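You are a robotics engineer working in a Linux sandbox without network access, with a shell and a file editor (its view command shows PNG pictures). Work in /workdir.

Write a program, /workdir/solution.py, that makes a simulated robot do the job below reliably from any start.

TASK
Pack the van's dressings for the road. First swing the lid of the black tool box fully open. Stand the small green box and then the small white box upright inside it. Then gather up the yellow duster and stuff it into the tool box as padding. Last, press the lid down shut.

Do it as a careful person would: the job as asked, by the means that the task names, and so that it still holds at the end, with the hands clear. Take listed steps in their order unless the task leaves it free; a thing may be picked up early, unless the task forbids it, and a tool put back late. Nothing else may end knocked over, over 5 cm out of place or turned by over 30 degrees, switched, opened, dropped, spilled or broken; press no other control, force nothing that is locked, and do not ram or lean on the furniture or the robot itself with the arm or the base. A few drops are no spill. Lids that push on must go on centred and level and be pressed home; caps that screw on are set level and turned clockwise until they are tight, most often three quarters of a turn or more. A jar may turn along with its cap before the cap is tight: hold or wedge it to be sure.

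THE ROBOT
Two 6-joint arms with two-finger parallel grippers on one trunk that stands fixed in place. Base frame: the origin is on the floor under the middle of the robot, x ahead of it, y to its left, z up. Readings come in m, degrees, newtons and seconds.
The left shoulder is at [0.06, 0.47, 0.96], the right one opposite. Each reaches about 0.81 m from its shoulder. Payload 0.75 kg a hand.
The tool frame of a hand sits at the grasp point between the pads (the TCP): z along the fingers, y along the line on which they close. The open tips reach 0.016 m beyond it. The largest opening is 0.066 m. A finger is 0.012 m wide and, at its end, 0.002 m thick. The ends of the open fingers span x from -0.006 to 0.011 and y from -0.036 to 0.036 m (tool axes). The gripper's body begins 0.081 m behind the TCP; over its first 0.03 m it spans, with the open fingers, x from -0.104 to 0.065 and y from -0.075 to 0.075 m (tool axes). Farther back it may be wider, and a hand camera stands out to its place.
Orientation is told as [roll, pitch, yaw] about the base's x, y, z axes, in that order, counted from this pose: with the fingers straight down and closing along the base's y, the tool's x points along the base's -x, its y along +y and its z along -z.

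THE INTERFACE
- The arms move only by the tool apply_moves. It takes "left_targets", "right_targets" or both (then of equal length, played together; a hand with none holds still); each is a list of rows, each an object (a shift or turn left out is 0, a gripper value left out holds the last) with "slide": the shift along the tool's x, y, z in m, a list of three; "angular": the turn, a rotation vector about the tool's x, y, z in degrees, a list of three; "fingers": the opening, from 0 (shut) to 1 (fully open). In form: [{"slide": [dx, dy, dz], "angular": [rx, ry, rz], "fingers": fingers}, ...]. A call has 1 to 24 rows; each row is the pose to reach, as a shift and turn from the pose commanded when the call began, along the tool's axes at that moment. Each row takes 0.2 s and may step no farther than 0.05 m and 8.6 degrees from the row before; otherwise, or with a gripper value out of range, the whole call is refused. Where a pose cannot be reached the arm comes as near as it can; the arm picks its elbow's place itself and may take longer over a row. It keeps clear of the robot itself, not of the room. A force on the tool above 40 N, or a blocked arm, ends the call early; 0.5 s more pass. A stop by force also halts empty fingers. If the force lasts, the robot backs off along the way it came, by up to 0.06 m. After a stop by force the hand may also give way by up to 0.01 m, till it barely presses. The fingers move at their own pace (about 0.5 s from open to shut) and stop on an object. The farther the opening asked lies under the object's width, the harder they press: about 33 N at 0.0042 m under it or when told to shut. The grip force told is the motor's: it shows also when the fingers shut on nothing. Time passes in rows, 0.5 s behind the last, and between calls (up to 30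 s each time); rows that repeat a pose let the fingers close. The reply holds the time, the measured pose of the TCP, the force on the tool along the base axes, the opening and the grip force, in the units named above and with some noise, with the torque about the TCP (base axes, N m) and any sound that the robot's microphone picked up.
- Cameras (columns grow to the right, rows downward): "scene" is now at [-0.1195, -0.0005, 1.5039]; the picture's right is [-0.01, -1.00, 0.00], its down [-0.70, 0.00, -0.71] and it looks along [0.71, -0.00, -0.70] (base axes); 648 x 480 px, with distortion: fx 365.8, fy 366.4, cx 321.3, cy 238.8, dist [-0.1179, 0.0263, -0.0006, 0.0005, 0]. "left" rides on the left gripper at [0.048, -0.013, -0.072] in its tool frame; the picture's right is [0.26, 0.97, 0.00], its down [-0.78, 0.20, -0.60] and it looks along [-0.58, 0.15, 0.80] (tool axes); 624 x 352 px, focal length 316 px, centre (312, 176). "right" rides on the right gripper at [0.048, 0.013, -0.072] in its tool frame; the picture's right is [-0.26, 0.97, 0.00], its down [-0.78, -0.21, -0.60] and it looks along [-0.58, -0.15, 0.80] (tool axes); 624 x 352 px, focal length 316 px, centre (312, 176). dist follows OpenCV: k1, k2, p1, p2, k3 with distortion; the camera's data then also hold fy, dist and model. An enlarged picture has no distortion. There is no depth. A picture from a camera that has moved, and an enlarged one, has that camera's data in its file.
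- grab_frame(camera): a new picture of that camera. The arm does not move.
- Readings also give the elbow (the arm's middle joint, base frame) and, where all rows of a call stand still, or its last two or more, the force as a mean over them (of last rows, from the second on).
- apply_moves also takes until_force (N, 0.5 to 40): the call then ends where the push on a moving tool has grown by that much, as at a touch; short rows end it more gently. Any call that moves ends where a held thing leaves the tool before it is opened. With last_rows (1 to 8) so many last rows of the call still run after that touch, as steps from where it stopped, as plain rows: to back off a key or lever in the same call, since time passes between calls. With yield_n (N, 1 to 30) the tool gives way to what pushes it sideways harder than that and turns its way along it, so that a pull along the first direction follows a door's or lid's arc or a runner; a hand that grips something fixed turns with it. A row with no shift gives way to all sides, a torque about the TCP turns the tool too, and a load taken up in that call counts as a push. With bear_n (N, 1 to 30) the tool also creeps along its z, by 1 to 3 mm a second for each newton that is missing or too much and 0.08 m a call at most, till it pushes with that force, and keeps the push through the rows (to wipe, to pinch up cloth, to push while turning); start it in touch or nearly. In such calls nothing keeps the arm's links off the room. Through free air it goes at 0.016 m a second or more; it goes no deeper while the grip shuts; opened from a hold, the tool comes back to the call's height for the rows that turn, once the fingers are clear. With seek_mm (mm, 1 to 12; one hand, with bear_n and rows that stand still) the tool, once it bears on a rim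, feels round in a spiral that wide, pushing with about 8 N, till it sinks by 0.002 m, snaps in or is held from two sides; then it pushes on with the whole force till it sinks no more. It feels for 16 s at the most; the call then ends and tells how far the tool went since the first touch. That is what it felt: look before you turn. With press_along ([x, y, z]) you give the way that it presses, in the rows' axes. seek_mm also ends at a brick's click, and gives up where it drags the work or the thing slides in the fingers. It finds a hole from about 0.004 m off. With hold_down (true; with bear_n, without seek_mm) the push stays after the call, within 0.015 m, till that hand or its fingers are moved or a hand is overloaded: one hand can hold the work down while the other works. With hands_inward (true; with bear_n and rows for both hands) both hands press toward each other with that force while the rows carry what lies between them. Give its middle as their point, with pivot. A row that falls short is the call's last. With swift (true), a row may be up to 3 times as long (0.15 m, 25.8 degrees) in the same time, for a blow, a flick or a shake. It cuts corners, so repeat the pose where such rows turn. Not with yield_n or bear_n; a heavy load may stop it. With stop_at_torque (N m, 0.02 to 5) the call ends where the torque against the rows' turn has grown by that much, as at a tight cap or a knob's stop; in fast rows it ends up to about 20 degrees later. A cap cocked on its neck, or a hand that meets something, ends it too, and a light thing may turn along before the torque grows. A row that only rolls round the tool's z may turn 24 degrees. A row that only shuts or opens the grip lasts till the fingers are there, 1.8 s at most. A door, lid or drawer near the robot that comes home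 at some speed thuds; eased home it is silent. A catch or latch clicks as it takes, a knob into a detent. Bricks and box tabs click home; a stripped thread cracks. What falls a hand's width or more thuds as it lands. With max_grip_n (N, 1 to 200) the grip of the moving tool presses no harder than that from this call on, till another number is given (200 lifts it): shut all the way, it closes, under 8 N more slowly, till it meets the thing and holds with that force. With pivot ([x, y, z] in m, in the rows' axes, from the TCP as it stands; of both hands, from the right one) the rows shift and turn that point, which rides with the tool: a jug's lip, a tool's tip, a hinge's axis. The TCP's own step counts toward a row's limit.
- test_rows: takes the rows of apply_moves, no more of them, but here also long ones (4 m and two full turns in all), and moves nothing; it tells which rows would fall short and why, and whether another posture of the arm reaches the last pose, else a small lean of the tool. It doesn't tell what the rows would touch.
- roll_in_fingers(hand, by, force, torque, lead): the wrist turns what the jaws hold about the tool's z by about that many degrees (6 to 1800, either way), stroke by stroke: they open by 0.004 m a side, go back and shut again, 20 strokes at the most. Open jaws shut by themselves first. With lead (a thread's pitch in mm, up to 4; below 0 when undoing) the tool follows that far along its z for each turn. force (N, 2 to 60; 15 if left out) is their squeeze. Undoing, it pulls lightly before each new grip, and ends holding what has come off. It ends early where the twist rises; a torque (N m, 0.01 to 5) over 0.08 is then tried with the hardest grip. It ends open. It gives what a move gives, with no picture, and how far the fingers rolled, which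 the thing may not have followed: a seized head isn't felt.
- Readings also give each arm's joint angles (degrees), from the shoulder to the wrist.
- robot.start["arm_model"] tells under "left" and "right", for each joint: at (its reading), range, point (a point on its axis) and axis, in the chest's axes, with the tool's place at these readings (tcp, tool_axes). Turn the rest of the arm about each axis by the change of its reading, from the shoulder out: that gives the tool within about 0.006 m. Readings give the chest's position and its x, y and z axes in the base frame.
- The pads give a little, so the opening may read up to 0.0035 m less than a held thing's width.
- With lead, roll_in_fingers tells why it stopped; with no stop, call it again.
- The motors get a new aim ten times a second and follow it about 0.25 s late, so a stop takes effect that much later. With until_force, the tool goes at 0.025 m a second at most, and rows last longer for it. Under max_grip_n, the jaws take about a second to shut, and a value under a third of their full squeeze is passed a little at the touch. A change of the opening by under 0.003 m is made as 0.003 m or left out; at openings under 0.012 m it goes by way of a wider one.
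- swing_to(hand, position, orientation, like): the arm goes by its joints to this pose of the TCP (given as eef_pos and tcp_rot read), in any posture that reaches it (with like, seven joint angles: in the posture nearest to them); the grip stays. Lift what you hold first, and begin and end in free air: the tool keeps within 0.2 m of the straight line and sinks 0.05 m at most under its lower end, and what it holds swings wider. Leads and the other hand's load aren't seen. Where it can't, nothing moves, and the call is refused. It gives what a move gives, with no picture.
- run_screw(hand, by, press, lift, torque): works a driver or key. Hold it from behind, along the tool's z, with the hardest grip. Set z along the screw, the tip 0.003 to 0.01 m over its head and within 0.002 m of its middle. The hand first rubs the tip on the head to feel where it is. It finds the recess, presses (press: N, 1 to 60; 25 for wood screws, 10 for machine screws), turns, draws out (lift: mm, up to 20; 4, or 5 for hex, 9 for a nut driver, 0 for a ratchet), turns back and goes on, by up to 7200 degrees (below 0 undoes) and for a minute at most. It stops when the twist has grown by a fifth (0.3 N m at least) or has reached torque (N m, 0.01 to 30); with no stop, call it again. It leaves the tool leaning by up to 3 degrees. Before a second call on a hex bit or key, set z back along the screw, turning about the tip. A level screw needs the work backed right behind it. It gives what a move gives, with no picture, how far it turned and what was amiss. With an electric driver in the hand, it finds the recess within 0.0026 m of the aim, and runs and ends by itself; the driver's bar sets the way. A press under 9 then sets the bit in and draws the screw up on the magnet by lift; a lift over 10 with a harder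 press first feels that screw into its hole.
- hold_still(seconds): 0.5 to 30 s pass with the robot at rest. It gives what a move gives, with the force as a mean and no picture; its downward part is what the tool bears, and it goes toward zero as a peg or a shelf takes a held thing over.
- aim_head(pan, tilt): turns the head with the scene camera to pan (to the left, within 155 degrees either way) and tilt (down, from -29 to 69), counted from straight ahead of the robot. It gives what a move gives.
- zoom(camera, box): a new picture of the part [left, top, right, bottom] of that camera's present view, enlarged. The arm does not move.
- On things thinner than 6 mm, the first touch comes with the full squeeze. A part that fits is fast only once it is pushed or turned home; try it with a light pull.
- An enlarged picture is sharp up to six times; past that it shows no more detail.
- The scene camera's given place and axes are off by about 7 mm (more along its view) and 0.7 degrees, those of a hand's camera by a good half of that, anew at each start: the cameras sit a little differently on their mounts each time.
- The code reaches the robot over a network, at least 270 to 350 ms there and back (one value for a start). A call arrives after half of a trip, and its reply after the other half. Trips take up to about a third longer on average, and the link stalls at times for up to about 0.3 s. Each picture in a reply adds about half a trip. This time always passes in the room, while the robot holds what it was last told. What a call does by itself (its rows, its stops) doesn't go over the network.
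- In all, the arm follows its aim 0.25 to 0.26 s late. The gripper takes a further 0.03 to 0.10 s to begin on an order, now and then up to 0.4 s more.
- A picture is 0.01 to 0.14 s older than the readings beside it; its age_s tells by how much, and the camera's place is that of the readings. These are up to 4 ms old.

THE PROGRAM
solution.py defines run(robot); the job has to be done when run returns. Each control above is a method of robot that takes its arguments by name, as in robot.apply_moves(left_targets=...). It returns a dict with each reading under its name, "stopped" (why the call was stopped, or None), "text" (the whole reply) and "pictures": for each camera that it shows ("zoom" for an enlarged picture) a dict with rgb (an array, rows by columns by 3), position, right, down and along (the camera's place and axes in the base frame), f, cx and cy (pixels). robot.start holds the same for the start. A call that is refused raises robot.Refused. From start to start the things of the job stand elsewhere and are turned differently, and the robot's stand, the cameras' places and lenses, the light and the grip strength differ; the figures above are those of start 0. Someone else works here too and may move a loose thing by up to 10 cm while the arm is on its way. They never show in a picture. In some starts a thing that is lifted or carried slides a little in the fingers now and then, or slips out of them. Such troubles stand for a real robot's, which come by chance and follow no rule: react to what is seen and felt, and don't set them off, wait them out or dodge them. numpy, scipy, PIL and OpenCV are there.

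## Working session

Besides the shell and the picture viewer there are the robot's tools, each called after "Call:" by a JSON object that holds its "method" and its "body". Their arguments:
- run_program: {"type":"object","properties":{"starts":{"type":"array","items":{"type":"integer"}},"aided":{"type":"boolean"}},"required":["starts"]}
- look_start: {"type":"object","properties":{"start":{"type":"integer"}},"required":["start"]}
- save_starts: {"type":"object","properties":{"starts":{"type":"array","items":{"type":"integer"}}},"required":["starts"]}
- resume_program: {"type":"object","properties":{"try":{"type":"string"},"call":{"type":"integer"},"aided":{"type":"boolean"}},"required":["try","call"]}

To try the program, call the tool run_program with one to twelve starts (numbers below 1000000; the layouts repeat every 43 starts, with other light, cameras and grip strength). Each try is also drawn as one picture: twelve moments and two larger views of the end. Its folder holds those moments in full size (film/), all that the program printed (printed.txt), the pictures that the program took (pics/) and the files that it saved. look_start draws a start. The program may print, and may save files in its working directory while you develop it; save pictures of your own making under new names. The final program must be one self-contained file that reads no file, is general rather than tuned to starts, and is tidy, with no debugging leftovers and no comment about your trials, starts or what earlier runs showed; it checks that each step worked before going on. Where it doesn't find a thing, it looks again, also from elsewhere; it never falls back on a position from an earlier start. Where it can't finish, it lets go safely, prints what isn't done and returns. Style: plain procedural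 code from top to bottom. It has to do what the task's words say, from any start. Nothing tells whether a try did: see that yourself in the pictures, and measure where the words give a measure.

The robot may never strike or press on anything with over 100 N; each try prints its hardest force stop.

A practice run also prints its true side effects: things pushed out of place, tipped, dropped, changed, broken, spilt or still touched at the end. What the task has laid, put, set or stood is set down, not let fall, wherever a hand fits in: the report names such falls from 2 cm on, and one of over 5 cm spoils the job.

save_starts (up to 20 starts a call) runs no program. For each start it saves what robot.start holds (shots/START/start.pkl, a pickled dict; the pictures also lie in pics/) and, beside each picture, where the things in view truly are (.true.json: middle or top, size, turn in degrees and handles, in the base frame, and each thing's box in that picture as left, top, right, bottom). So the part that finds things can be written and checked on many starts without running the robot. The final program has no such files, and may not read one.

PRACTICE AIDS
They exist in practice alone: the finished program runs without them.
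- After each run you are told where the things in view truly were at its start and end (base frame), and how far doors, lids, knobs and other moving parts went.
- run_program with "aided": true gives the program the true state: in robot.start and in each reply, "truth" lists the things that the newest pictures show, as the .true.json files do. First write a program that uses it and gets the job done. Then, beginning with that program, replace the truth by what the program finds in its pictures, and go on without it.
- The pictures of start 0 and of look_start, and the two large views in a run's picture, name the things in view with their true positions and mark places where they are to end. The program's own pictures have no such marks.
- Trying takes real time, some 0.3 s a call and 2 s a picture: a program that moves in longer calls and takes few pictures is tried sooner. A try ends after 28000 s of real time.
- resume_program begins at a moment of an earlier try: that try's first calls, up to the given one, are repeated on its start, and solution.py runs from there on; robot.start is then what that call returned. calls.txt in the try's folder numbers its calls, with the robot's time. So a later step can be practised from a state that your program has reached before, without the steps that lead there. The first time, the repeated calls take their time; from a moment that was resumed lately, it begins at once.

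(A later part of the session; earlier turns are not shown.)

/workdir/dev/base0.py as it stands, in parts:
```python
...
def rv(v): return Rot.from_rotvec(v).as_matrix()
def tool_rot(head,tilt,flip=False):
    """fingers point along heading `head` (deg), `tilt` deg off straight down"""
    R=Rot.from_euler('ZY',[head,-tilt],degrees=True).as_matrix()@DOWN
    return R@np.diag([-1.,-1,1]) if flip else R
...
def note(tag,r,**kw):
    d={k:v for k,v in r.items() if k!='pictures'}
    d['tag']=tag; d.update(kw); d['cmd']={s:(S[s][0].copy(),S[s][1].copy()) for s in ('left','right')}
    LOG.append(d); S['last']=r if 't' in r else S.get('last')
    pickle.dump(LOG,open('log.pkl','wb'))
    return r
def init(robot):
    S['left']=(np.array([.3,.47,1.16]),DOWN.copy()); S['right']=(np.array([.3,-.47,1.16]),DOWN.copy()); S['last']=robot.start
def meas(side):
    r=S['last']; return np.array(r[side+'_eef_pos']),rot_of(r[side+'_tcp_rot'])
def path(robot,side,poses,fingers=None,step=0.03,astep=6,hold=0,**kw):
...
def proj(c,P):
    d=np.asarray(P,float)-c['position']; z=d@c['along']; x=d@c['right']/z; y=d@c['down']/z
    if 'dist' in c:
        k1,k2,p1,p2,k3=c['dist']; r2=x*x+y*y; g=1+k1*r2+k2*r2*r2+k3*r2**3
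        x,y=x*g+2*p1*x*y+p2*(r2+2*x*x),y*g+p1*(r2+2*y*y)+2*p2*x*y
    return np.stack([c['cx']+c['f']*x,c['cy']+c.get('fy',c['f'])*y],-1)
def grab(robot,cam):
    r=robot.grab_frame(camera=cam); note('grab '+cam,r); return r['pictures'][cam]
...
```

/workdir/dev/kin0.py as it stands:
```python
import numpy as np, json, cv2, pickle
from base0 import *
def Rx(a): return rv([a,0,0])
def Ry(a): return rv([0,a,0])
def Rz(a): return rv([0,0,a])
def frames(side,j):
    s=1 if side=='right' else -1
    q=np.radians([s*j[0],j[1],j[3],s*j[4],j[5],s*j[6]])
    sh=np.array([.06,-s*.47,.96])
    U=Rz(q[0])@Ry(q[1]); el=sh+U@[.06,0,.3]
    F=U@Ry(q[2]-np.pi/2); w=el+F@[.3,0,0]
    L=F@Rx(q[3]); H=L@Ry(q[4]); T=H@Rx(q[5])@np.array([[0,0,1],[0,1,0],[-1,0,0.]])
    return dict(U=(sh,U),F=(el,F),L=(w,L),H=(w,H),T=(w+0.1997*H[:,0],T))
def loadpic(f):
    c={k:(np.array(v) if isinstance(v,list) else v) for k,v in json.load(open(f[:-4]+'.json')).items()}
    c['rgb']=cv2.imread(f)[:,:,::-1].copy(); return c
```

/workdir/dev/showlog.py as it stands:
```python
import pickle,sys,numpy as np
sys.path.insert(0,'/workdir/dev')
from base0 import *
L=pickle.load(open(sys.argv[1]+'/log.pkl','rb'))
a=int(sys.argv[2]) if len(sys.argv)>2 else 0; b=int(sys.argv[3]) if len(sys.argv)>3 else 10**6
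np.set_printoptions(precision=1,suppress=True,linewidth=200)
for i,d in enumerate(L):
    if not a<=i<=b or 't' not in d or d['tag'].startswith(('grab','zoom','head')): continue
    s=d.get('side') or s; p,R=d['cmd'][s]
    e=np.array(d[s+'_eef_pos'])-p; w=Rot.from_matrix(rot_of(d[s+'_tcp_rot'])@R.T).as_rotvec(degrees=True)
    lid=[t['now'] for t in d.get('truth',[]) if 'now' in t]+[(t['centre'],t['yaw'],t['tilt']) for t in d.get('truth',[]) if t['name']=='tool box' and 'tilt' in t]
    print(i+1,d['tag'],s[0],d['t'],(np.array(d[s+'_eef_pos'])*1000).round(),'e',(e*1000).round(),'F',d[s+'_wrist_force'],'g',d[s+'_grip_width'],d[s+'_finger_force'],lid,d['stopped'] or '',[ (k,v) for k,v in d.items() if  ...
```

Call:
{"method": "run_program", "body": {"starts": [19], "aided": true}}

```text
start 19: the program ran to its end; ended at 93 s after 62 calls; force stops 0; side effects: none; picture: runs/008_start19/film.png
truly, at the start (base frame, m): tool box lid middle [0.455, 0.06, 1.12], turned to 68.0 degrees (shut 0.0, open 105.0); bandage box middle [0.38, -0.278, 0.912], turned -121.0 degrees; tool box top [0.35, 0.06, 0.884], turned -90.0 degrees; gauze box middle [0.278, -0.309, 0.92], turned 27.0 degrees; van duster middle [0.423, 0.4, 0.881], its own corners [[0.234, 0.496, 0.882], [0.246, 0.294, 0.881], [0.604, 0.31, 0.881], [0.593, 0.512, 0.881]], 100% lying open; tool box middle [0.35, 0.06, 0.941], turned -90.0 degrees; torch middle [0.37, 0.6, 0.902], turned -70.0 degrees; loading list board middle [0.591, 0.45, 1.242], turned -90.0 degrees; gate key middle [0.591, -0.355, 1.25], turned -90.0 degrees; daily check board middle [0.591, 0.65, 1.242], turned -90.0 degrees; kiosk key middle [0.591, -0.28, 1.25], turned -90.0 degrees; cleaning list board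 middle [0.591, 0.25, 1.242], turned -90.0 degrees; ramp key middle [0.591, -0.205, 1.25], turned -90.0 degrees
truly, at the end (base frame, m): tool box lid middle [0.32, 0.083, 1.051], turned to 2.4 degrees (shut 0.0, open 105.0); bandage box middle [0.38, -0.278, 0.912], turned -121.0 degrees; gauze box middle [0.278, -0.309, 0.92], turned 27.0 degrees; van duster middle [0.423, 0.4, 0.881], its own corners [[0.234, 0.496, 0.882], [0.246, 0.294, 0.881], [0.604, 0.31, 0.881], [0.593, 0.512, 0.881]], 100% lying open; tool box middle [0.319, 0.083, 0.942], turned -97.0 degrees; torch middle [0.37, 0.6, 0.902], turned -70.0 degrees; loading list board middle [0.591, 0.45, 1.242], turned -90.0 degrees; daily check board middle [0.591, 0.65, 1.242], turned -90.0 degrees; cleaning list board middle [0.591, 0.25, 1.242], turned -90.0 degrees; ramp key middle [0.591, -0.205, 1.25], turned -90.0 degrees; kiosk key middle [0.591, -0.28, 1.25], turned -90.0 degrees
truly, parts that move: tool box lid turns from 0 (shut) to 105 (open) degrees: 68 at the start, 2 to 105 on the way, 2.4 at the end
```

```bash
cd /workdir; python3 dev/showlog.py runs/008_start19 | sed 's/move r //'
```

```text
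1 4.7 [ 406.  -87. 1158.] e [-2. -1. -6.] F [-8.5, -11.5, -7.4] g 0.0 26.0 [77.1, ([0.35, 0.06, 0.942], -90.0, 0)]  
2 6.2 [ 422.  -86. 1161.] e [-1. -1. -7.] F [-10.0, -13.1, -7.2] g 0.0 25.4 [105.0, ([0.35, 0.06, 0.942], -90.0, 0)]  
3 7.4 [ 433.  -87. 1161.] e [-2. -1. -7.] F [-11.4, -12.3, -7.8] g 0.0 25.6 [105.0, ([0.35, 0.06, 0.942], -90.0, 0)]  
4 8.6 [ 443.  -87. 1161.] e [-2. -1. -7.] F [-11.0, -12.9, -7.1] g 0.0 26.0 [105.0, ([0.35, 0.06, 0.942], -90.0, 0)]  
5 9.9 [ 455.  -86. 1160.] e [-1. -0. -8.] F [-11.4, -13.1, -7.1] g 0.0 25.6 [105.0, ([0.35, 0.06, 0.942], -90.0, 0)]  
6 11.2 [ 466.  -86. 1158.] e [-1. -0. -8.] F [-11.8, -13.2, -7.2] g 0.0 25.6 [105.0, ([0.35, 0.06, 0.942], -90.0, 0)]  
7 12.4 [ 477.  -86. 1157.] e [-1. -0. -8.] F [-12.5, -12.7, -7.7] g 0.0 25.8 [105.0, ([0.35, 0.06, 0.942], -90.0, 0)]  
8 13.6 [ 487.  -87. 1155.] e [-1. -1. -7.] F [-13.8, -13.5, -8.0] g 0.0 25.4 [105.0, ([0.35, 0.06, 0.942], -90.0, 0)]  
9 14.9 [ 497.  -87. 1151.] e [-2. -1. -8.] F [-13.0, -13.1, -7.3] g 0.0 26.0 [105.0, ([0.35, 0.06, 0.942], -90.0, 0)]  
10 16.1 [ 507.  -87. 1146.] e [-2. -1. -9.] F [-13.9, -13.2, -6.8] g 0.0 26.0 [105.0, ([0.35, 0.06, 0.942], -90.0, 0)]  
11 17.3 [ 517.  -86. 1141.] e [-2.  0. -9.] F [-14.1, -13.5, -7.5] g 0.0 24.9 [105.0, ([0.35, 0.06, 0.942], -90.0, 0)]  
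12 18.5 [ 527.  -86. 1135.] e [-1. -0. -9.] F [-14.4, -13.2, -7.5] g 0.0 25.8 [105.0, ([0.35, 0.06, 0.942], -90.0, 0)]  
13 19.9 [ 534.  -84. 1132.] e [-3.  2. -6.] F [-12.0, -9.4, -1.9] g 0.0 25.6 [105.0, ([0.35, 0.06, 0.942], -90.0, 0)]  
14 21.2 [ 541.  -83. 1124.] e [-5.  3. -7.] F [-17.3, -13.7, -6.2] g 0.0 25.6 [105.0, ([0.352, 0.06, 0.945], -90.0, 2)]  
15 still r 23.0 [ 541.  -83. 1124.] e [-4.  3. -7.] F [-18.3, -12.7, -5.3] g 0.0 25.7 [105.0, ([0.352, 0.06, 0.945], -90.0, 2)]  
16 24.4 [ 478. -108. 1149.] e [  7.   7. -19.] F [12.2, 13.7, 5.9] g 0.0 25.5 [105.0, ([0.35, 0.06, 0.942], -90.0, 0)]  
18 27.1 [ 456. -136. 1174.] e [-1. -1. -7.] F [-9.4, -15.8, -11.0] g 0.066 0.1 [105.0, ([0.35, 0.06, 0.942], -90.0, 0)]  
20 29.3 [ 505. -135. 1140.] e [-1. -0. -6.] F [-14.8, -14.4, -8.1] g 0.066 0.1 [105.0, ([0.35, 0.06, 0.942], -90.0, 0)]  
22 32.0 [ 508. -139. 1140.] e [ 2. -4. -6.] F [-9.6, -15.3, -1.4] g 0.0046 33.1 [105.0, ([0.35, 0.063, 0.942], -89.0, 0)]  
23 33.4 [ 505. -139. 1140.] e [ 11.  -4. -10.] F [18.3, 11.9, 9.1] g 0.005 33.1 [104.6, ([0.349, 0.064, 0.942], -90.0, 0)]  
24 34.8 [ 493. -139. 1140.] e [ 12.  -4. -13.] F [17.0, 10.9, 7.5] g 0.0046 33.0 [105.0, ([0.342, 0.069, 0.942], -91.0, 0)]  
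25 36.3 [ 479. -138. 1140.] e [ 11.  -3. -14.] F [16.2, 11.5, 6.4] g 0.0046 32.9 [105.0, ([0.334, 0.075, 0.942], -93.0, 0)]  
26 37.7 [ 466. -137. 1140.] e [ 11.  -2. -15.] F [15.4, 11.3, 5.3] g 0.0046 32.8 [105.0, ([0.327, 0.08, 0.942], -95.0, 0)]  
27 39.1 [ 452. -138. 1141.] e [ 10.  -3. -13.] F [13.8, 13.9, 8.8] g 0.0043 33.4 [102.5, ([0.323, 0.082, 0.942], -96.0, 0)]  
28 40.6 [ 438. -138. 1144.] e [10. -3. -8.] F [14.7, 13.7, 8.8] g 0.0043 33.0 [98.9, ([0.321, 0.083, 0.942], -97.0, 0)]  
29 42.0 [ 426. -138. 1146.] e [10. -3. -3.] F [14.4, 12.7, 9.1] g 0.0043 33.2 [95.0, ([0.319, 0.083, 0.942], -97.0, 0)]  
30 43.4 [ 413. -137. 1148.] e [10. -2.  2.] F [14.2, 12.6, 12.3] g 0.0043 32.9 [89.7, ([0.319, 0.083, 0.942], -97.0, 0)]  
31 44.9 [ 398. -136. 1148.] e [ 7. -1.  8.] F [10.5, 14.7, 15.9] g 0.0043 33.1 [83.5, ([0.319, 0.083, 0.942], -97.0, 0)]  
32 46.5 [ 384. -134. 1147.] e [ 4.  1. 13.] F [8.7, 14.0, 17.2] g 0.0043 32.6 [77.6, ([0.319, 0.083, 0.942], -97.0, 0)]  
33 47.9 [ 371. -133. 1145.] e [ 2.  2. 18.] F [4.9, 10.1, 19.1] g 0.0046 33.0 [72.2, ([0.319, 0.083, 0.942], -97.0, 0)]  
34 49.3 [ 359. -132. 1141.] e [ 1.  3. 23.] F [2.9, 11.6, 22.7] g 0.0046 32.7 [67.1, ([0.319, 0.083, 0.942], -97.0, 0)]  
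36 51.6 [ 359. -130. 1134.] e [-1.  2. -8.] F [-3.0, -10.6, -6.4] g 0.066 0.1 [67.1, ([0.319, 0.083, 0.942], -97.0, 0)]  
37 53.1 [ 294. -125. 1144.] e [  4.   7. -11.] F [2.7, 10.3, -2.7] g 0.066 0.1 [67.1, ([0.319, 0.083, 0.942], -97.0, 0)]  
38 still r 55.9 [ 293. -125. 1145.] e [  2.   6. -10.] F [3.8, 12.5, -1.0] g 0.066 0.0 [67.1, ([0.319, 0.083, 0.942], -97.0, 0)]  
40 61.3 [ 390.  -90. 1236.] e [-14. -35.  40.] F [-7.8, -7.8, -8.5] g 0.0 25.7 [67.1, ([0.319, 0.083, 0.942], -97.0, 0)]  [('right hand out of reach, approached as far as the arm can', 'row 19 (row 19: the arm is stretched; short by 0.02 m and 0.0 degrees)')]
41 62.9 [ 378.  -82. 1218.] e [ -8. -30.  24.] F [17.8, 21.1, 22.2] g 0.0 26.2 [59.9, ([0.319, 0.083, 0.942], -97.0, 0)]  
42 64.3 [ 365.  -81. 1217.] e [ -9. -30.  24.] F [17.5, 22.4, 21.8] g 0.0 25.7 [2.4, ([0.319, 0.083, 0.942], -97.0, 0)]  
43 65.8 [ 352.  -80. 1215.] e [ -9. -31.  24.] F [16.6, 22.0, 21.1] g 0.0 25.8 [2.4, ([0.319, 0.083, 0.942], -97.0, 0)]  
44 67.2 [ 339.  -78. 1212.] e [-10. -30.  25.] F [14.3, 19.8, 20.3] g 0.0 26.2 [2.4, ([0.319, 0.083, 0.942], -97.0, 0)]  
45 68.6 [ 328.  -77. 1208.] e [-10. -30.  25.] F [13.7, 20.8, 19.6] g 0.0 25.9 [2.4, ([0.319, 0.083, 0.942], -97.0, 0)]  
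46 70.1 [ 316.  -76. 1203.] e [-10. -31.  25.] F [12.2, 20.2, 17.7] g 0.0 25.8 [2.4, ([0.319, 0.083, 0.942], -97.0, 0)]  
47 71.5 [ 305.  -74. 1198.] e [-11. -30.  26.] F [11.6, 20.1, 17.0] g 0.0 26.2 [2.4, ([0.319, 0.083, 0.942], -97.0, 0)]  
48 73.0 [ 294.  -74. 1192.] e [-11. -31.  26.] F [10.0, 19.2, 15.3] g 0.0 26.1 [2.4, ([0.319, 0.083, 0.942], -97.0, 0)]  
49 74.4 [ 284.  -72. 1185.] e [-12. -30.  27.] F [9.7, 17.8, 15.5] g 0.0 25.9 [2.4, ([0.319, 0.083, 0.942], -97.0, 0)]  
50 75.9 [ 274.  -72. 1178.] e [-12. -32.  27.] F [8.6, 18.2, 13.3] g 0.0 25.5 [2.4, ([0.319, 0.083, 0.942], -97.0, 0)]  
51 77.3 [ 266.  -70. 1168.] e [-11. -31.  27.] F [9.0, 17.4, 13.9] g 0.0 25.9 [2.4, ([0.319, 0.083, 0.942], -97.0, 0)]  
52 78.8 [ 257.  -69. 1160.] e [-12. -31.  27.] F [7.4, 16.9, 12.7] g 0.0 26.0 [2.4, ([0.319, 0.083, 0.942], -97.0, 0)]  
53 80.2 [ 248.  -69. 1150.] e [-13. -32.  27.] F [7.4, 17.8, 11.5] g 0.0 25.8 [2.4, ([0.319, 0.083, 0.942], -97.0, 0)]  
54 81.7 [ 242.  -69. 1140.] e [-13. -33.  28.] F [6.5, 18.0, 10.4] g 0.0 25.3 [2.4, ([0.319, 0.083, 0.942], -97.0, 0)]  
55 83.1 [ 236.  -69. 1129.] e [-12. -33.  28.] F [5.3, 16.7, 9.9] g 0.0 26.6 [2.4, ([0.319, 0.083, 0.942], -97.0, 0)]  
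56 84.5 [ 230.  -68. 1118.] e [-13. -33.  28.] F [5.5, 16.9, 9.5] g 0.0 25.9 [2.4, ([0.319, 0.083, 0.942], -97.0, 0)]  
57 86.0 [ 226.  -67. 1108.] e [-13. -33.  29.] F [4.8, 17.1, 8.5] g 0.0 26.0 [2.4, ([0.319, 0.083, 0.942], -97.0, 0)]  
58 87.4 [ 222.  -67. 1095.] e [-13. -33.  28.] F [5.6, 16.7, 8.0] g 0.0 25.5 [2.4, ([0.319, 0.083, 0.942], -97.0, 0)]  
59 88.8 [ 219.  -68. 1084.] e [-13. -34.  29.] F [5.5, 16.5, 8.3] g 0.0 26.0 [2.4, ([0.319, 0.083, 0.942], -97.0, 0)]  
60 90.2 [ 218.  -69. 1080.] e [-12. -35.  37.] F [6.9, 15.9, 11.4] g 0.0 25.5 [2.0, ([0.319, 0.083, 0.942], -97.0, 0)]  
61 92.1 [ 203. -102. 1184.] e [-15. -33.  24.] F [1.6, 0.8, -9.9] g 0.0 25.9 [2.4, ([0.319, 0.083, 0.942], -97.0, 0)]  
```

```bash
cd /workdir; python3 - <<'E'
import pickle
L=pickle.load(open('runs/008_start19/log.pkl','rb'))
ks=set()
for i,d in enumerate(L):
    for l in d['text'].split('\n'):
        if not l.startswith(('left','right','chest','head','t:')): print(i+1,l[:200])
E
cd dev; cat > t3.py <<'E'
from kin0 import *
from scipy.spatial.transform import Rotation as Rot
out=[]
for i in (7,19,30,33):
    s=pickle.load(open(f'../shots/{i}/start.pkl','rb')); c=s['pictures']['scene']
    T={t['name']:t for t in json.load(open(f'../shots/{i}/pics/000_scene.true.json'))['things']}
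    d=T['van duster']['centre']; x0,y0=d[0]-.473,d[1]-.35
    X,Y=np.meshgrid(np.arange(.80,.15,-.0016),np.arange(.85,-.7,-.0016),indexing='ij')
    u=proj(c,np.stack([X+x0,Y+y0,0*X+.88],-1)).astype(np.float32)
    im=cv2.remap(c['rgb'][:,:,::-1],u[...,0],u[...,1],cv2.INTER_LINEAR)
    for x in np.arange(.2,.8,.1): r=int((.8-x)/.0016); cv2.line(im,(0,r),(im.shape[1],r),(0,0,255),1); cv2.putText(im,'%.1f'%x,(0,r),0,.4,(0,0,255))
    for y in np.arange(-.6,.85,.2): r=int((.85-y)/.0016); cv2.line(im,(r,0),(r,500),(0,0,255),1); cv2.putText(im,'%.1f'%y,(r,12),0,.4,(0,0,255))
    out.append(im)
cv2.imwrite('a.jpg',np.vstack([np.hstack(out[:2]),np.hstack(out[2:])]))
E
python3 t3.py; cd ..;  cat dev/base0.py > solution.py; cat >> solution.py <<'E'
def lidpt(T,ang,X,a,b):
    y=np.radians(T['tool box']['yaw']); B=rv([0,0,y]); o=np.array(T['tool box']['centre']); o[2]=.88
    return o+B@(np.array([0,.106,.124])+rv([-np.radians(ang),0,0])@[X,-a,b])
def run(robot):
    init(robot)
    T={t['name']:t for t in robot.start['truth']}
    R=tool_rot(25,60); z=R[:,2]
    tip=lambda ang,b=.045: lidpt(T,ang,.14,.15,b)-0.016*z
    path(robot,'right',[([.28,-.3,1.18],R),(tip(68)-0.12*z+[0,0,-.06],R),(tip(50),R)],fingers=0)
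    for ang in range(54,86,3):
        r=path(robot,'right',[(tip(ang),R)],step=0.006)
        if r['stopped']: break
    note('still',robot.hold_still(seconds=1),side='right')
    grab(robot,'scene')
    grab(robot,'right')
    p=meas('right')[0]
    path(robot,'right',[(p-0.09*z,R),([.25,-.15,1.15],R)])
    R=tool_rot(45,10)
    q=np.array(T['tool box']['centre'])+[-.06,-.11,.03]
    path(robot,'right',[(q+[0,0,.1],R),(q,R)])
    for k in range(1,8):
        path(robot,'right',[(q+[-.016*k,0,0],R)],step=.006)
    path(robot,'right',[(q+[-.1,0,.12],R)],step=.01)
    grab(robot,'scene')
E
```

```text
17 taken
19 taken
21 taken
35 taken
39 taken
62 taken
```

View /workdir/dev/a.jpg

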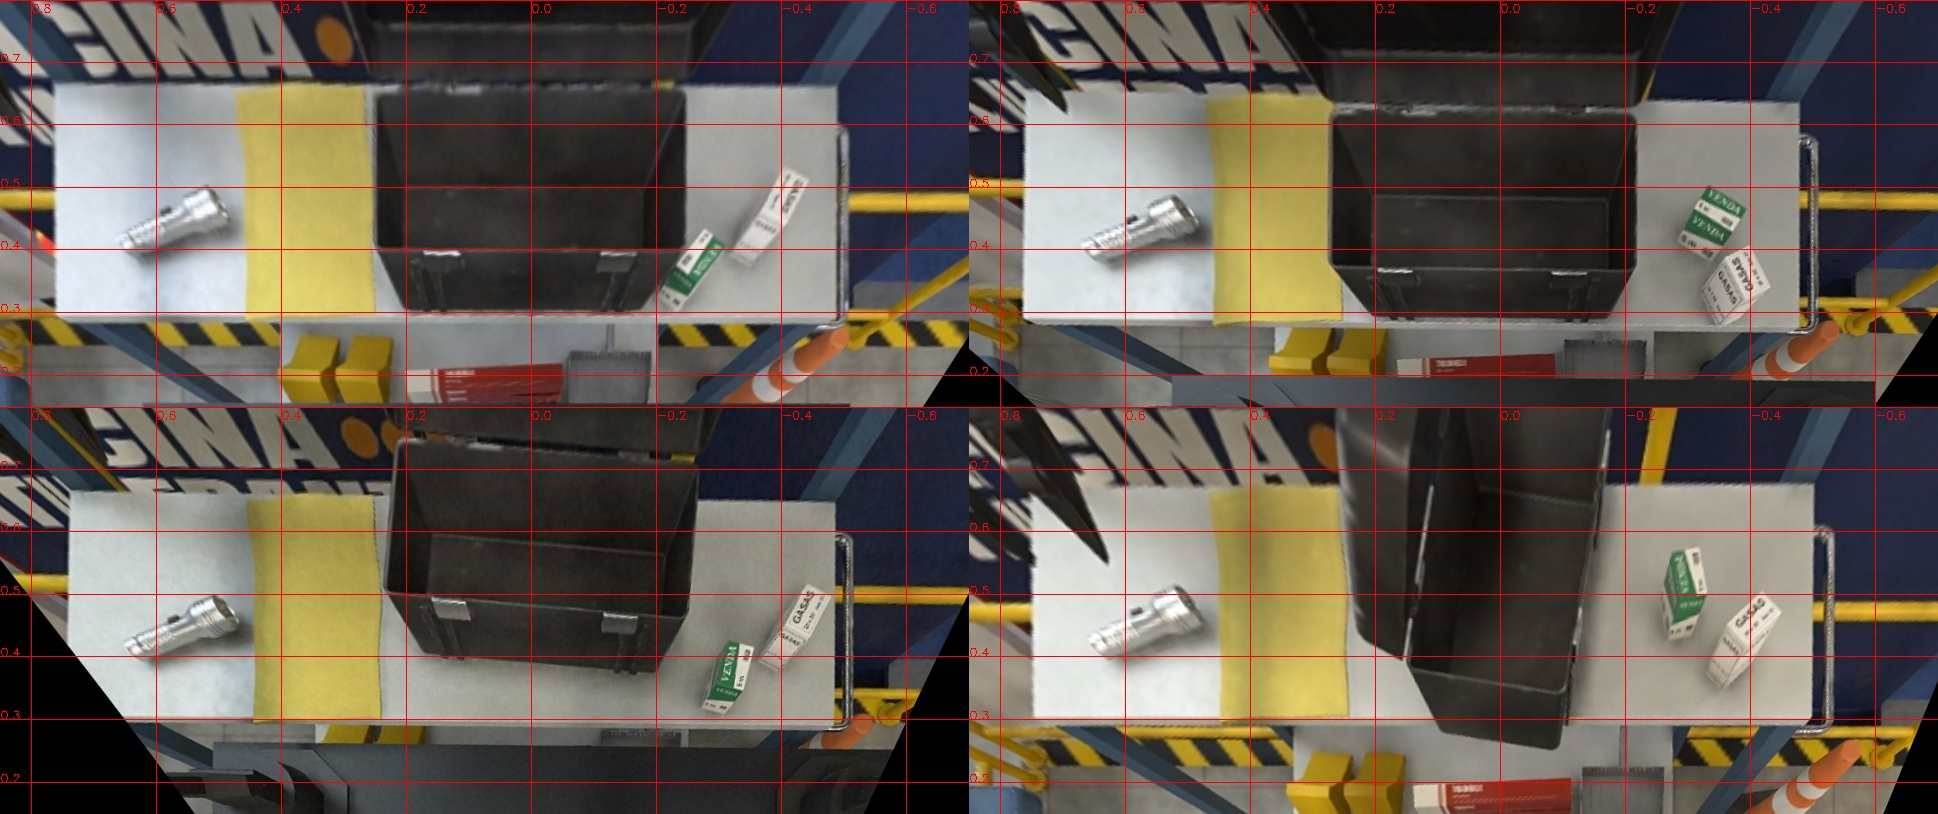

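Call:
{"method": "run_program", "body": {"starts": [30], "aided": true}}

```text
start 30: the program ran to its end; ended at 42 s after 26 calls; force stops 0; side effects: tool box was pushed out of place; picture: runs/009_start30/film.png
truly, at the start (base frame, m): tool box lid middle [0.49, 0.025, 1.12], turned to 68.0 degrees (shut 0.0, open 105.0); bandage box middle [0.247, -0.248, 0.912], turned -14.0 degrees; tool box top [0.385, 0.033, 0.884], turned -94.0 degrees; gauze box middle [0.317, -0.344, 0.92], turned -27.0 degrees; van duster middle [0.373, 0.4, 0.881], its own corners [[0.184, 0.496, 0.882], [0.196, 0.294, 0.881], [0.554, 0.31, 0.881], [0.543, 0.512, 0.881]], 100% lying open; tool box middle [0.385, 0.033, 0.941], turned -94.0 degrees; loading list board middle [0.541, 0.45, 1.242], turned -90.0 degrees; gate key middle [0.541, -0.355, 1.25], turned -90.0 degrees; torch middle [0.32, 0.6, 0.902], turned -70.0 degrees; kiosk key middle [0.541, -0.28, 1.25], turned -90.0 degrees; daily check board middle [0.541, 0.65, 1.242], turned -90.0 degrees; cleaning list board middle [0.541, 0.25, 1.242], turned -90.0 degrees; ramp key middle [0.541, -0.205, 1.25], turned -90.0 degrees
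truly, at the end (base frame, m): tool box lid middle [0.475, -0.019, 1.097], turned to 105.0 degrees (shut 0.0, open 105.0); bandage box middle [0.247, -0.248, 0.912], turned -14.0 degrees; tool box top [0.305, 0.019, 0.884], turned -103.0 degrees; gauze box middle [0.317, -0.344, 0.92], turned -27.0 degrees; van duster middle [0.373, 0.4, 0.881], its own corners [[0.184, 0.496, 0.882], [0.196, 0.294, 0.881], [0.554, 0.31, 0.881], [0.543, 0.512, 0.881]], 100% lying open; tool box middle [0.305, 0.019, 0.942], turned -103.0 degrees; loading list board middle [0.541, 0.45, 1.242], turned -90.0 degrees; torch middle [0.32, 0.6, 0.902], turned -70.0 degrees; daily check board middle [0.541, 0.65, 1.242], turned -90.0 degrees; cleaning list board middle [0.565, 0.25, 1.242], turned -90.0 degrees; ramp key middle [0.541, -0.205, 1.25], turned -90.0 degrees; kiosk key middle [0.541, -0.28, 1.25], turned -90.0 degrees
truly, parts that move: tool box lid turns from 0 (shut) to 105 (open) degrees: 68 at the start, 68 to 105 on the way, 105 at the end
```

```bash
cd /workdir; python3 dev/showlog.py runs/009_start30 | sed 's/move r //'
```

```text
1 4.7 [ 402. -117. 1149.] e [-4. -2. -7.] F [-8.8, -9.9, -5.4] g 0.0 25.7 [68.0, ([0.385, 0.033, 0.941], -94.0, 0)]  
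2 5.9 [ 413. -117. 1152.] e [-4. -1. -8.] F [-9.2, -9.8, -6.2] g 0.0 26.0 [68.0, ([0.385, 0.033, 0.941], -94.0, 0)]  
3 7.2 [ 421. -119. 1155.] e [-3. -2. -8.] F [-9.4, -10.8, -6.5] g 0.0 26.0 [69.9, ([0.385, 0.033, 0.942], -94.0, 0)]  
4 8.4 [ 428. -118. 1157.] e [-4. -1. -7.] F [-9.6, -9.4, -5.8] g 0.0 26.3 [77.9, ([0.385, 0.033, 0.942], -94.0, 0)]  
5 9.6 [ 436. -118. 1159.] e [-4. -0. -7.] F [-10.0, -10.0, -7.5] g 0.0 26.0 [91.1, ([0.384, 0.033, 0.942], -94.0, 0)]  
6 10.8 [ 445. -119. 1160.] e [-4. -0. -7.] F [-11.0, -9.3, -6.5] g 0.0 26.1 [91.1, ([0.384, 0.033, 0.942], -94.0, 0)]  
7 12.1 [ 453. -118. 1162.] e [-4.  1. -6.] F [-11.4, -10.4, -6.0] g 0.0 25.7 [91.1, ([0.384, 0.033, 0.942], -94.0, 0)]  
8 13.3 [ 461. -120. 1162.] e [-4.  0. -6.] F [-11.0, -10.1, -6.4] g 0.0 26.0 [91.1, ([0.384, 0.033, 0.942], -94.0, 0)]  
9 14.6 [ 469. -120. 1162.] e [-4.  1. -7.] F [-10.9, -10.2, -6.3] g 0.0 25.9 [91.1, ([0.384, 0.033, 0.942], -94.0, 0)]  
10 15.8 [ 477. -121. 1161.] e [-4.  0. -7.] F [-11.8, -11.2, -6.9] g 0.0 25.3 [91.1, ([0.384, 0.033, 0.942], -94.0, 0)]  
11 17.0 [ 485. -121. 1160.] e [-4. -0. -8.] F [-12.5, -9.3, -6.9] g 0.0 25.4 [91.1, ([0.384, 0.033, 0.942], -94.0, 0)]  
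12 18.4 [ 493. -122. 1158.] e [-4.  0. -8.] F [-12.3, -10.3, -6.4] g 0.0 25.7 [91.1, ([0.384, 0.033, 0.942], -94.0, 0)]  
13 still r 20.2 [ 493. -122. 1158.] e [-4.  0. -8.] F [-11.6, -10.3, -6.0] g 0.0 26.0 [91.1, ([0.384, 0.033, 0.942], -94.0, 0)]  
16 24.0 [ 250. -146. 1141.] e [-0.  4. -9.] F [3.6, 13.6, 3.3] g 0.0 25.9 [91.1, ([0.384, 0.033, 0.942], -94.0, 0)]  
17 27.5 [326. -76. 974.] e [2. 1. 3.] F [0.5, 1.3, 5.9] g 0.0 26.1 [91.1, ([0.384, 0.033, 0.942], -94.0, 0)]  
18 28.9 [317. -78. 963.] e [ 8. -2. -8.] F [14.6, 16.4, 7.2] g 0.0 25.4 [91.8, ([0.383, 0.032, 0.942], -94.0, 0)]  
19 30.3 [303. -80. 964.] e [10. -3. -7.] F [13.5, 14.3, 8.0] g 0.0 26.1 [95.9, ([0.37, 0.031, 0.942], -95.0, 0)]  
20 31.8 [286. -80. 965.] e [ 9. -3. -6.] F [13.5, 13.3, 9.1] g 0.0 25.7 [99.7, ([0.356, 0.03, 0.942], -95.0, 0)]  
21 33.3 [271. -79. 966.] e [10. -2. -5.] F [14.1, 10.8, 8.6] g 0.0 25.9 [103.5, ([0.342, 0.031, 0.942], -96.0, 0)]  
22 34.7 [255. -78. 966.] e [10. -1. -4.] F [14.2, 15.8, 9.4] g 0.0 25.3 [105.0, ([0.331, 0.029, 0.942], -97.0, 0)]  
23 36.3 [237. -77. 966.] e [ 8.  0. -4.] F [13.0, 16.1, 9.1] g 0.0 25.8 [105.0, ([0.318, 0.024, 0.942], -100.0, 0)]  
24 37.8 [220. -76. 966.] e [ 7.  1. -5.] F [12.7, 17.1, 8.2] g 0.0 26.1 [105.0, ([0.305, 0.02, 0.942], -103.0, 0)]  
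25 41.5 [ 224.  -75. 1077.] e [ -1.   2. -14.] F [-2.6, -4.9, -8.8] g 0.0 26.3 [105.0, ([0.305, 0.019, 0.942], -103.0, 0)]  
```

```bash
cd /workdir/dev; cat > t4.py <<'E'
from kin0 import *
out=[]
for i in (0,5,13,16,17,22,26,27,29,12,37,14):
    s=pickle.load(open(f'../shots/{i}/start.pkl','rb')); c=s['pictures']['right']
    a=c['rgb'][:200,250:624,::-1]
    c=s['pictures']['scene']
    T={t['name']:t for t in json.load(open(f'../shots/{i}/pics/000_scene.true.json'))['things']}
    u=proj(c,(np.array(T['bandage box']['centre'])+T['gauze box']['centre'])/2).astype(int)
    b=cv2.resize(cv2.getRectSubPix(c['rgb'][:,:,::-1].copy(),(130,100),(float(u[0]),float(u[1]))),None,fx=2,fy=2,interpolation=cv2.INTER_CUBIC)
    out.append(np.hstack([a,b]))
cv2.imwrite('a.jpg',np.vstack([np.hstack(out[k:k+3]) for k in range(0,12,3)]),[1,92])
E
python3 t4.py
```

```text
(no output)
```

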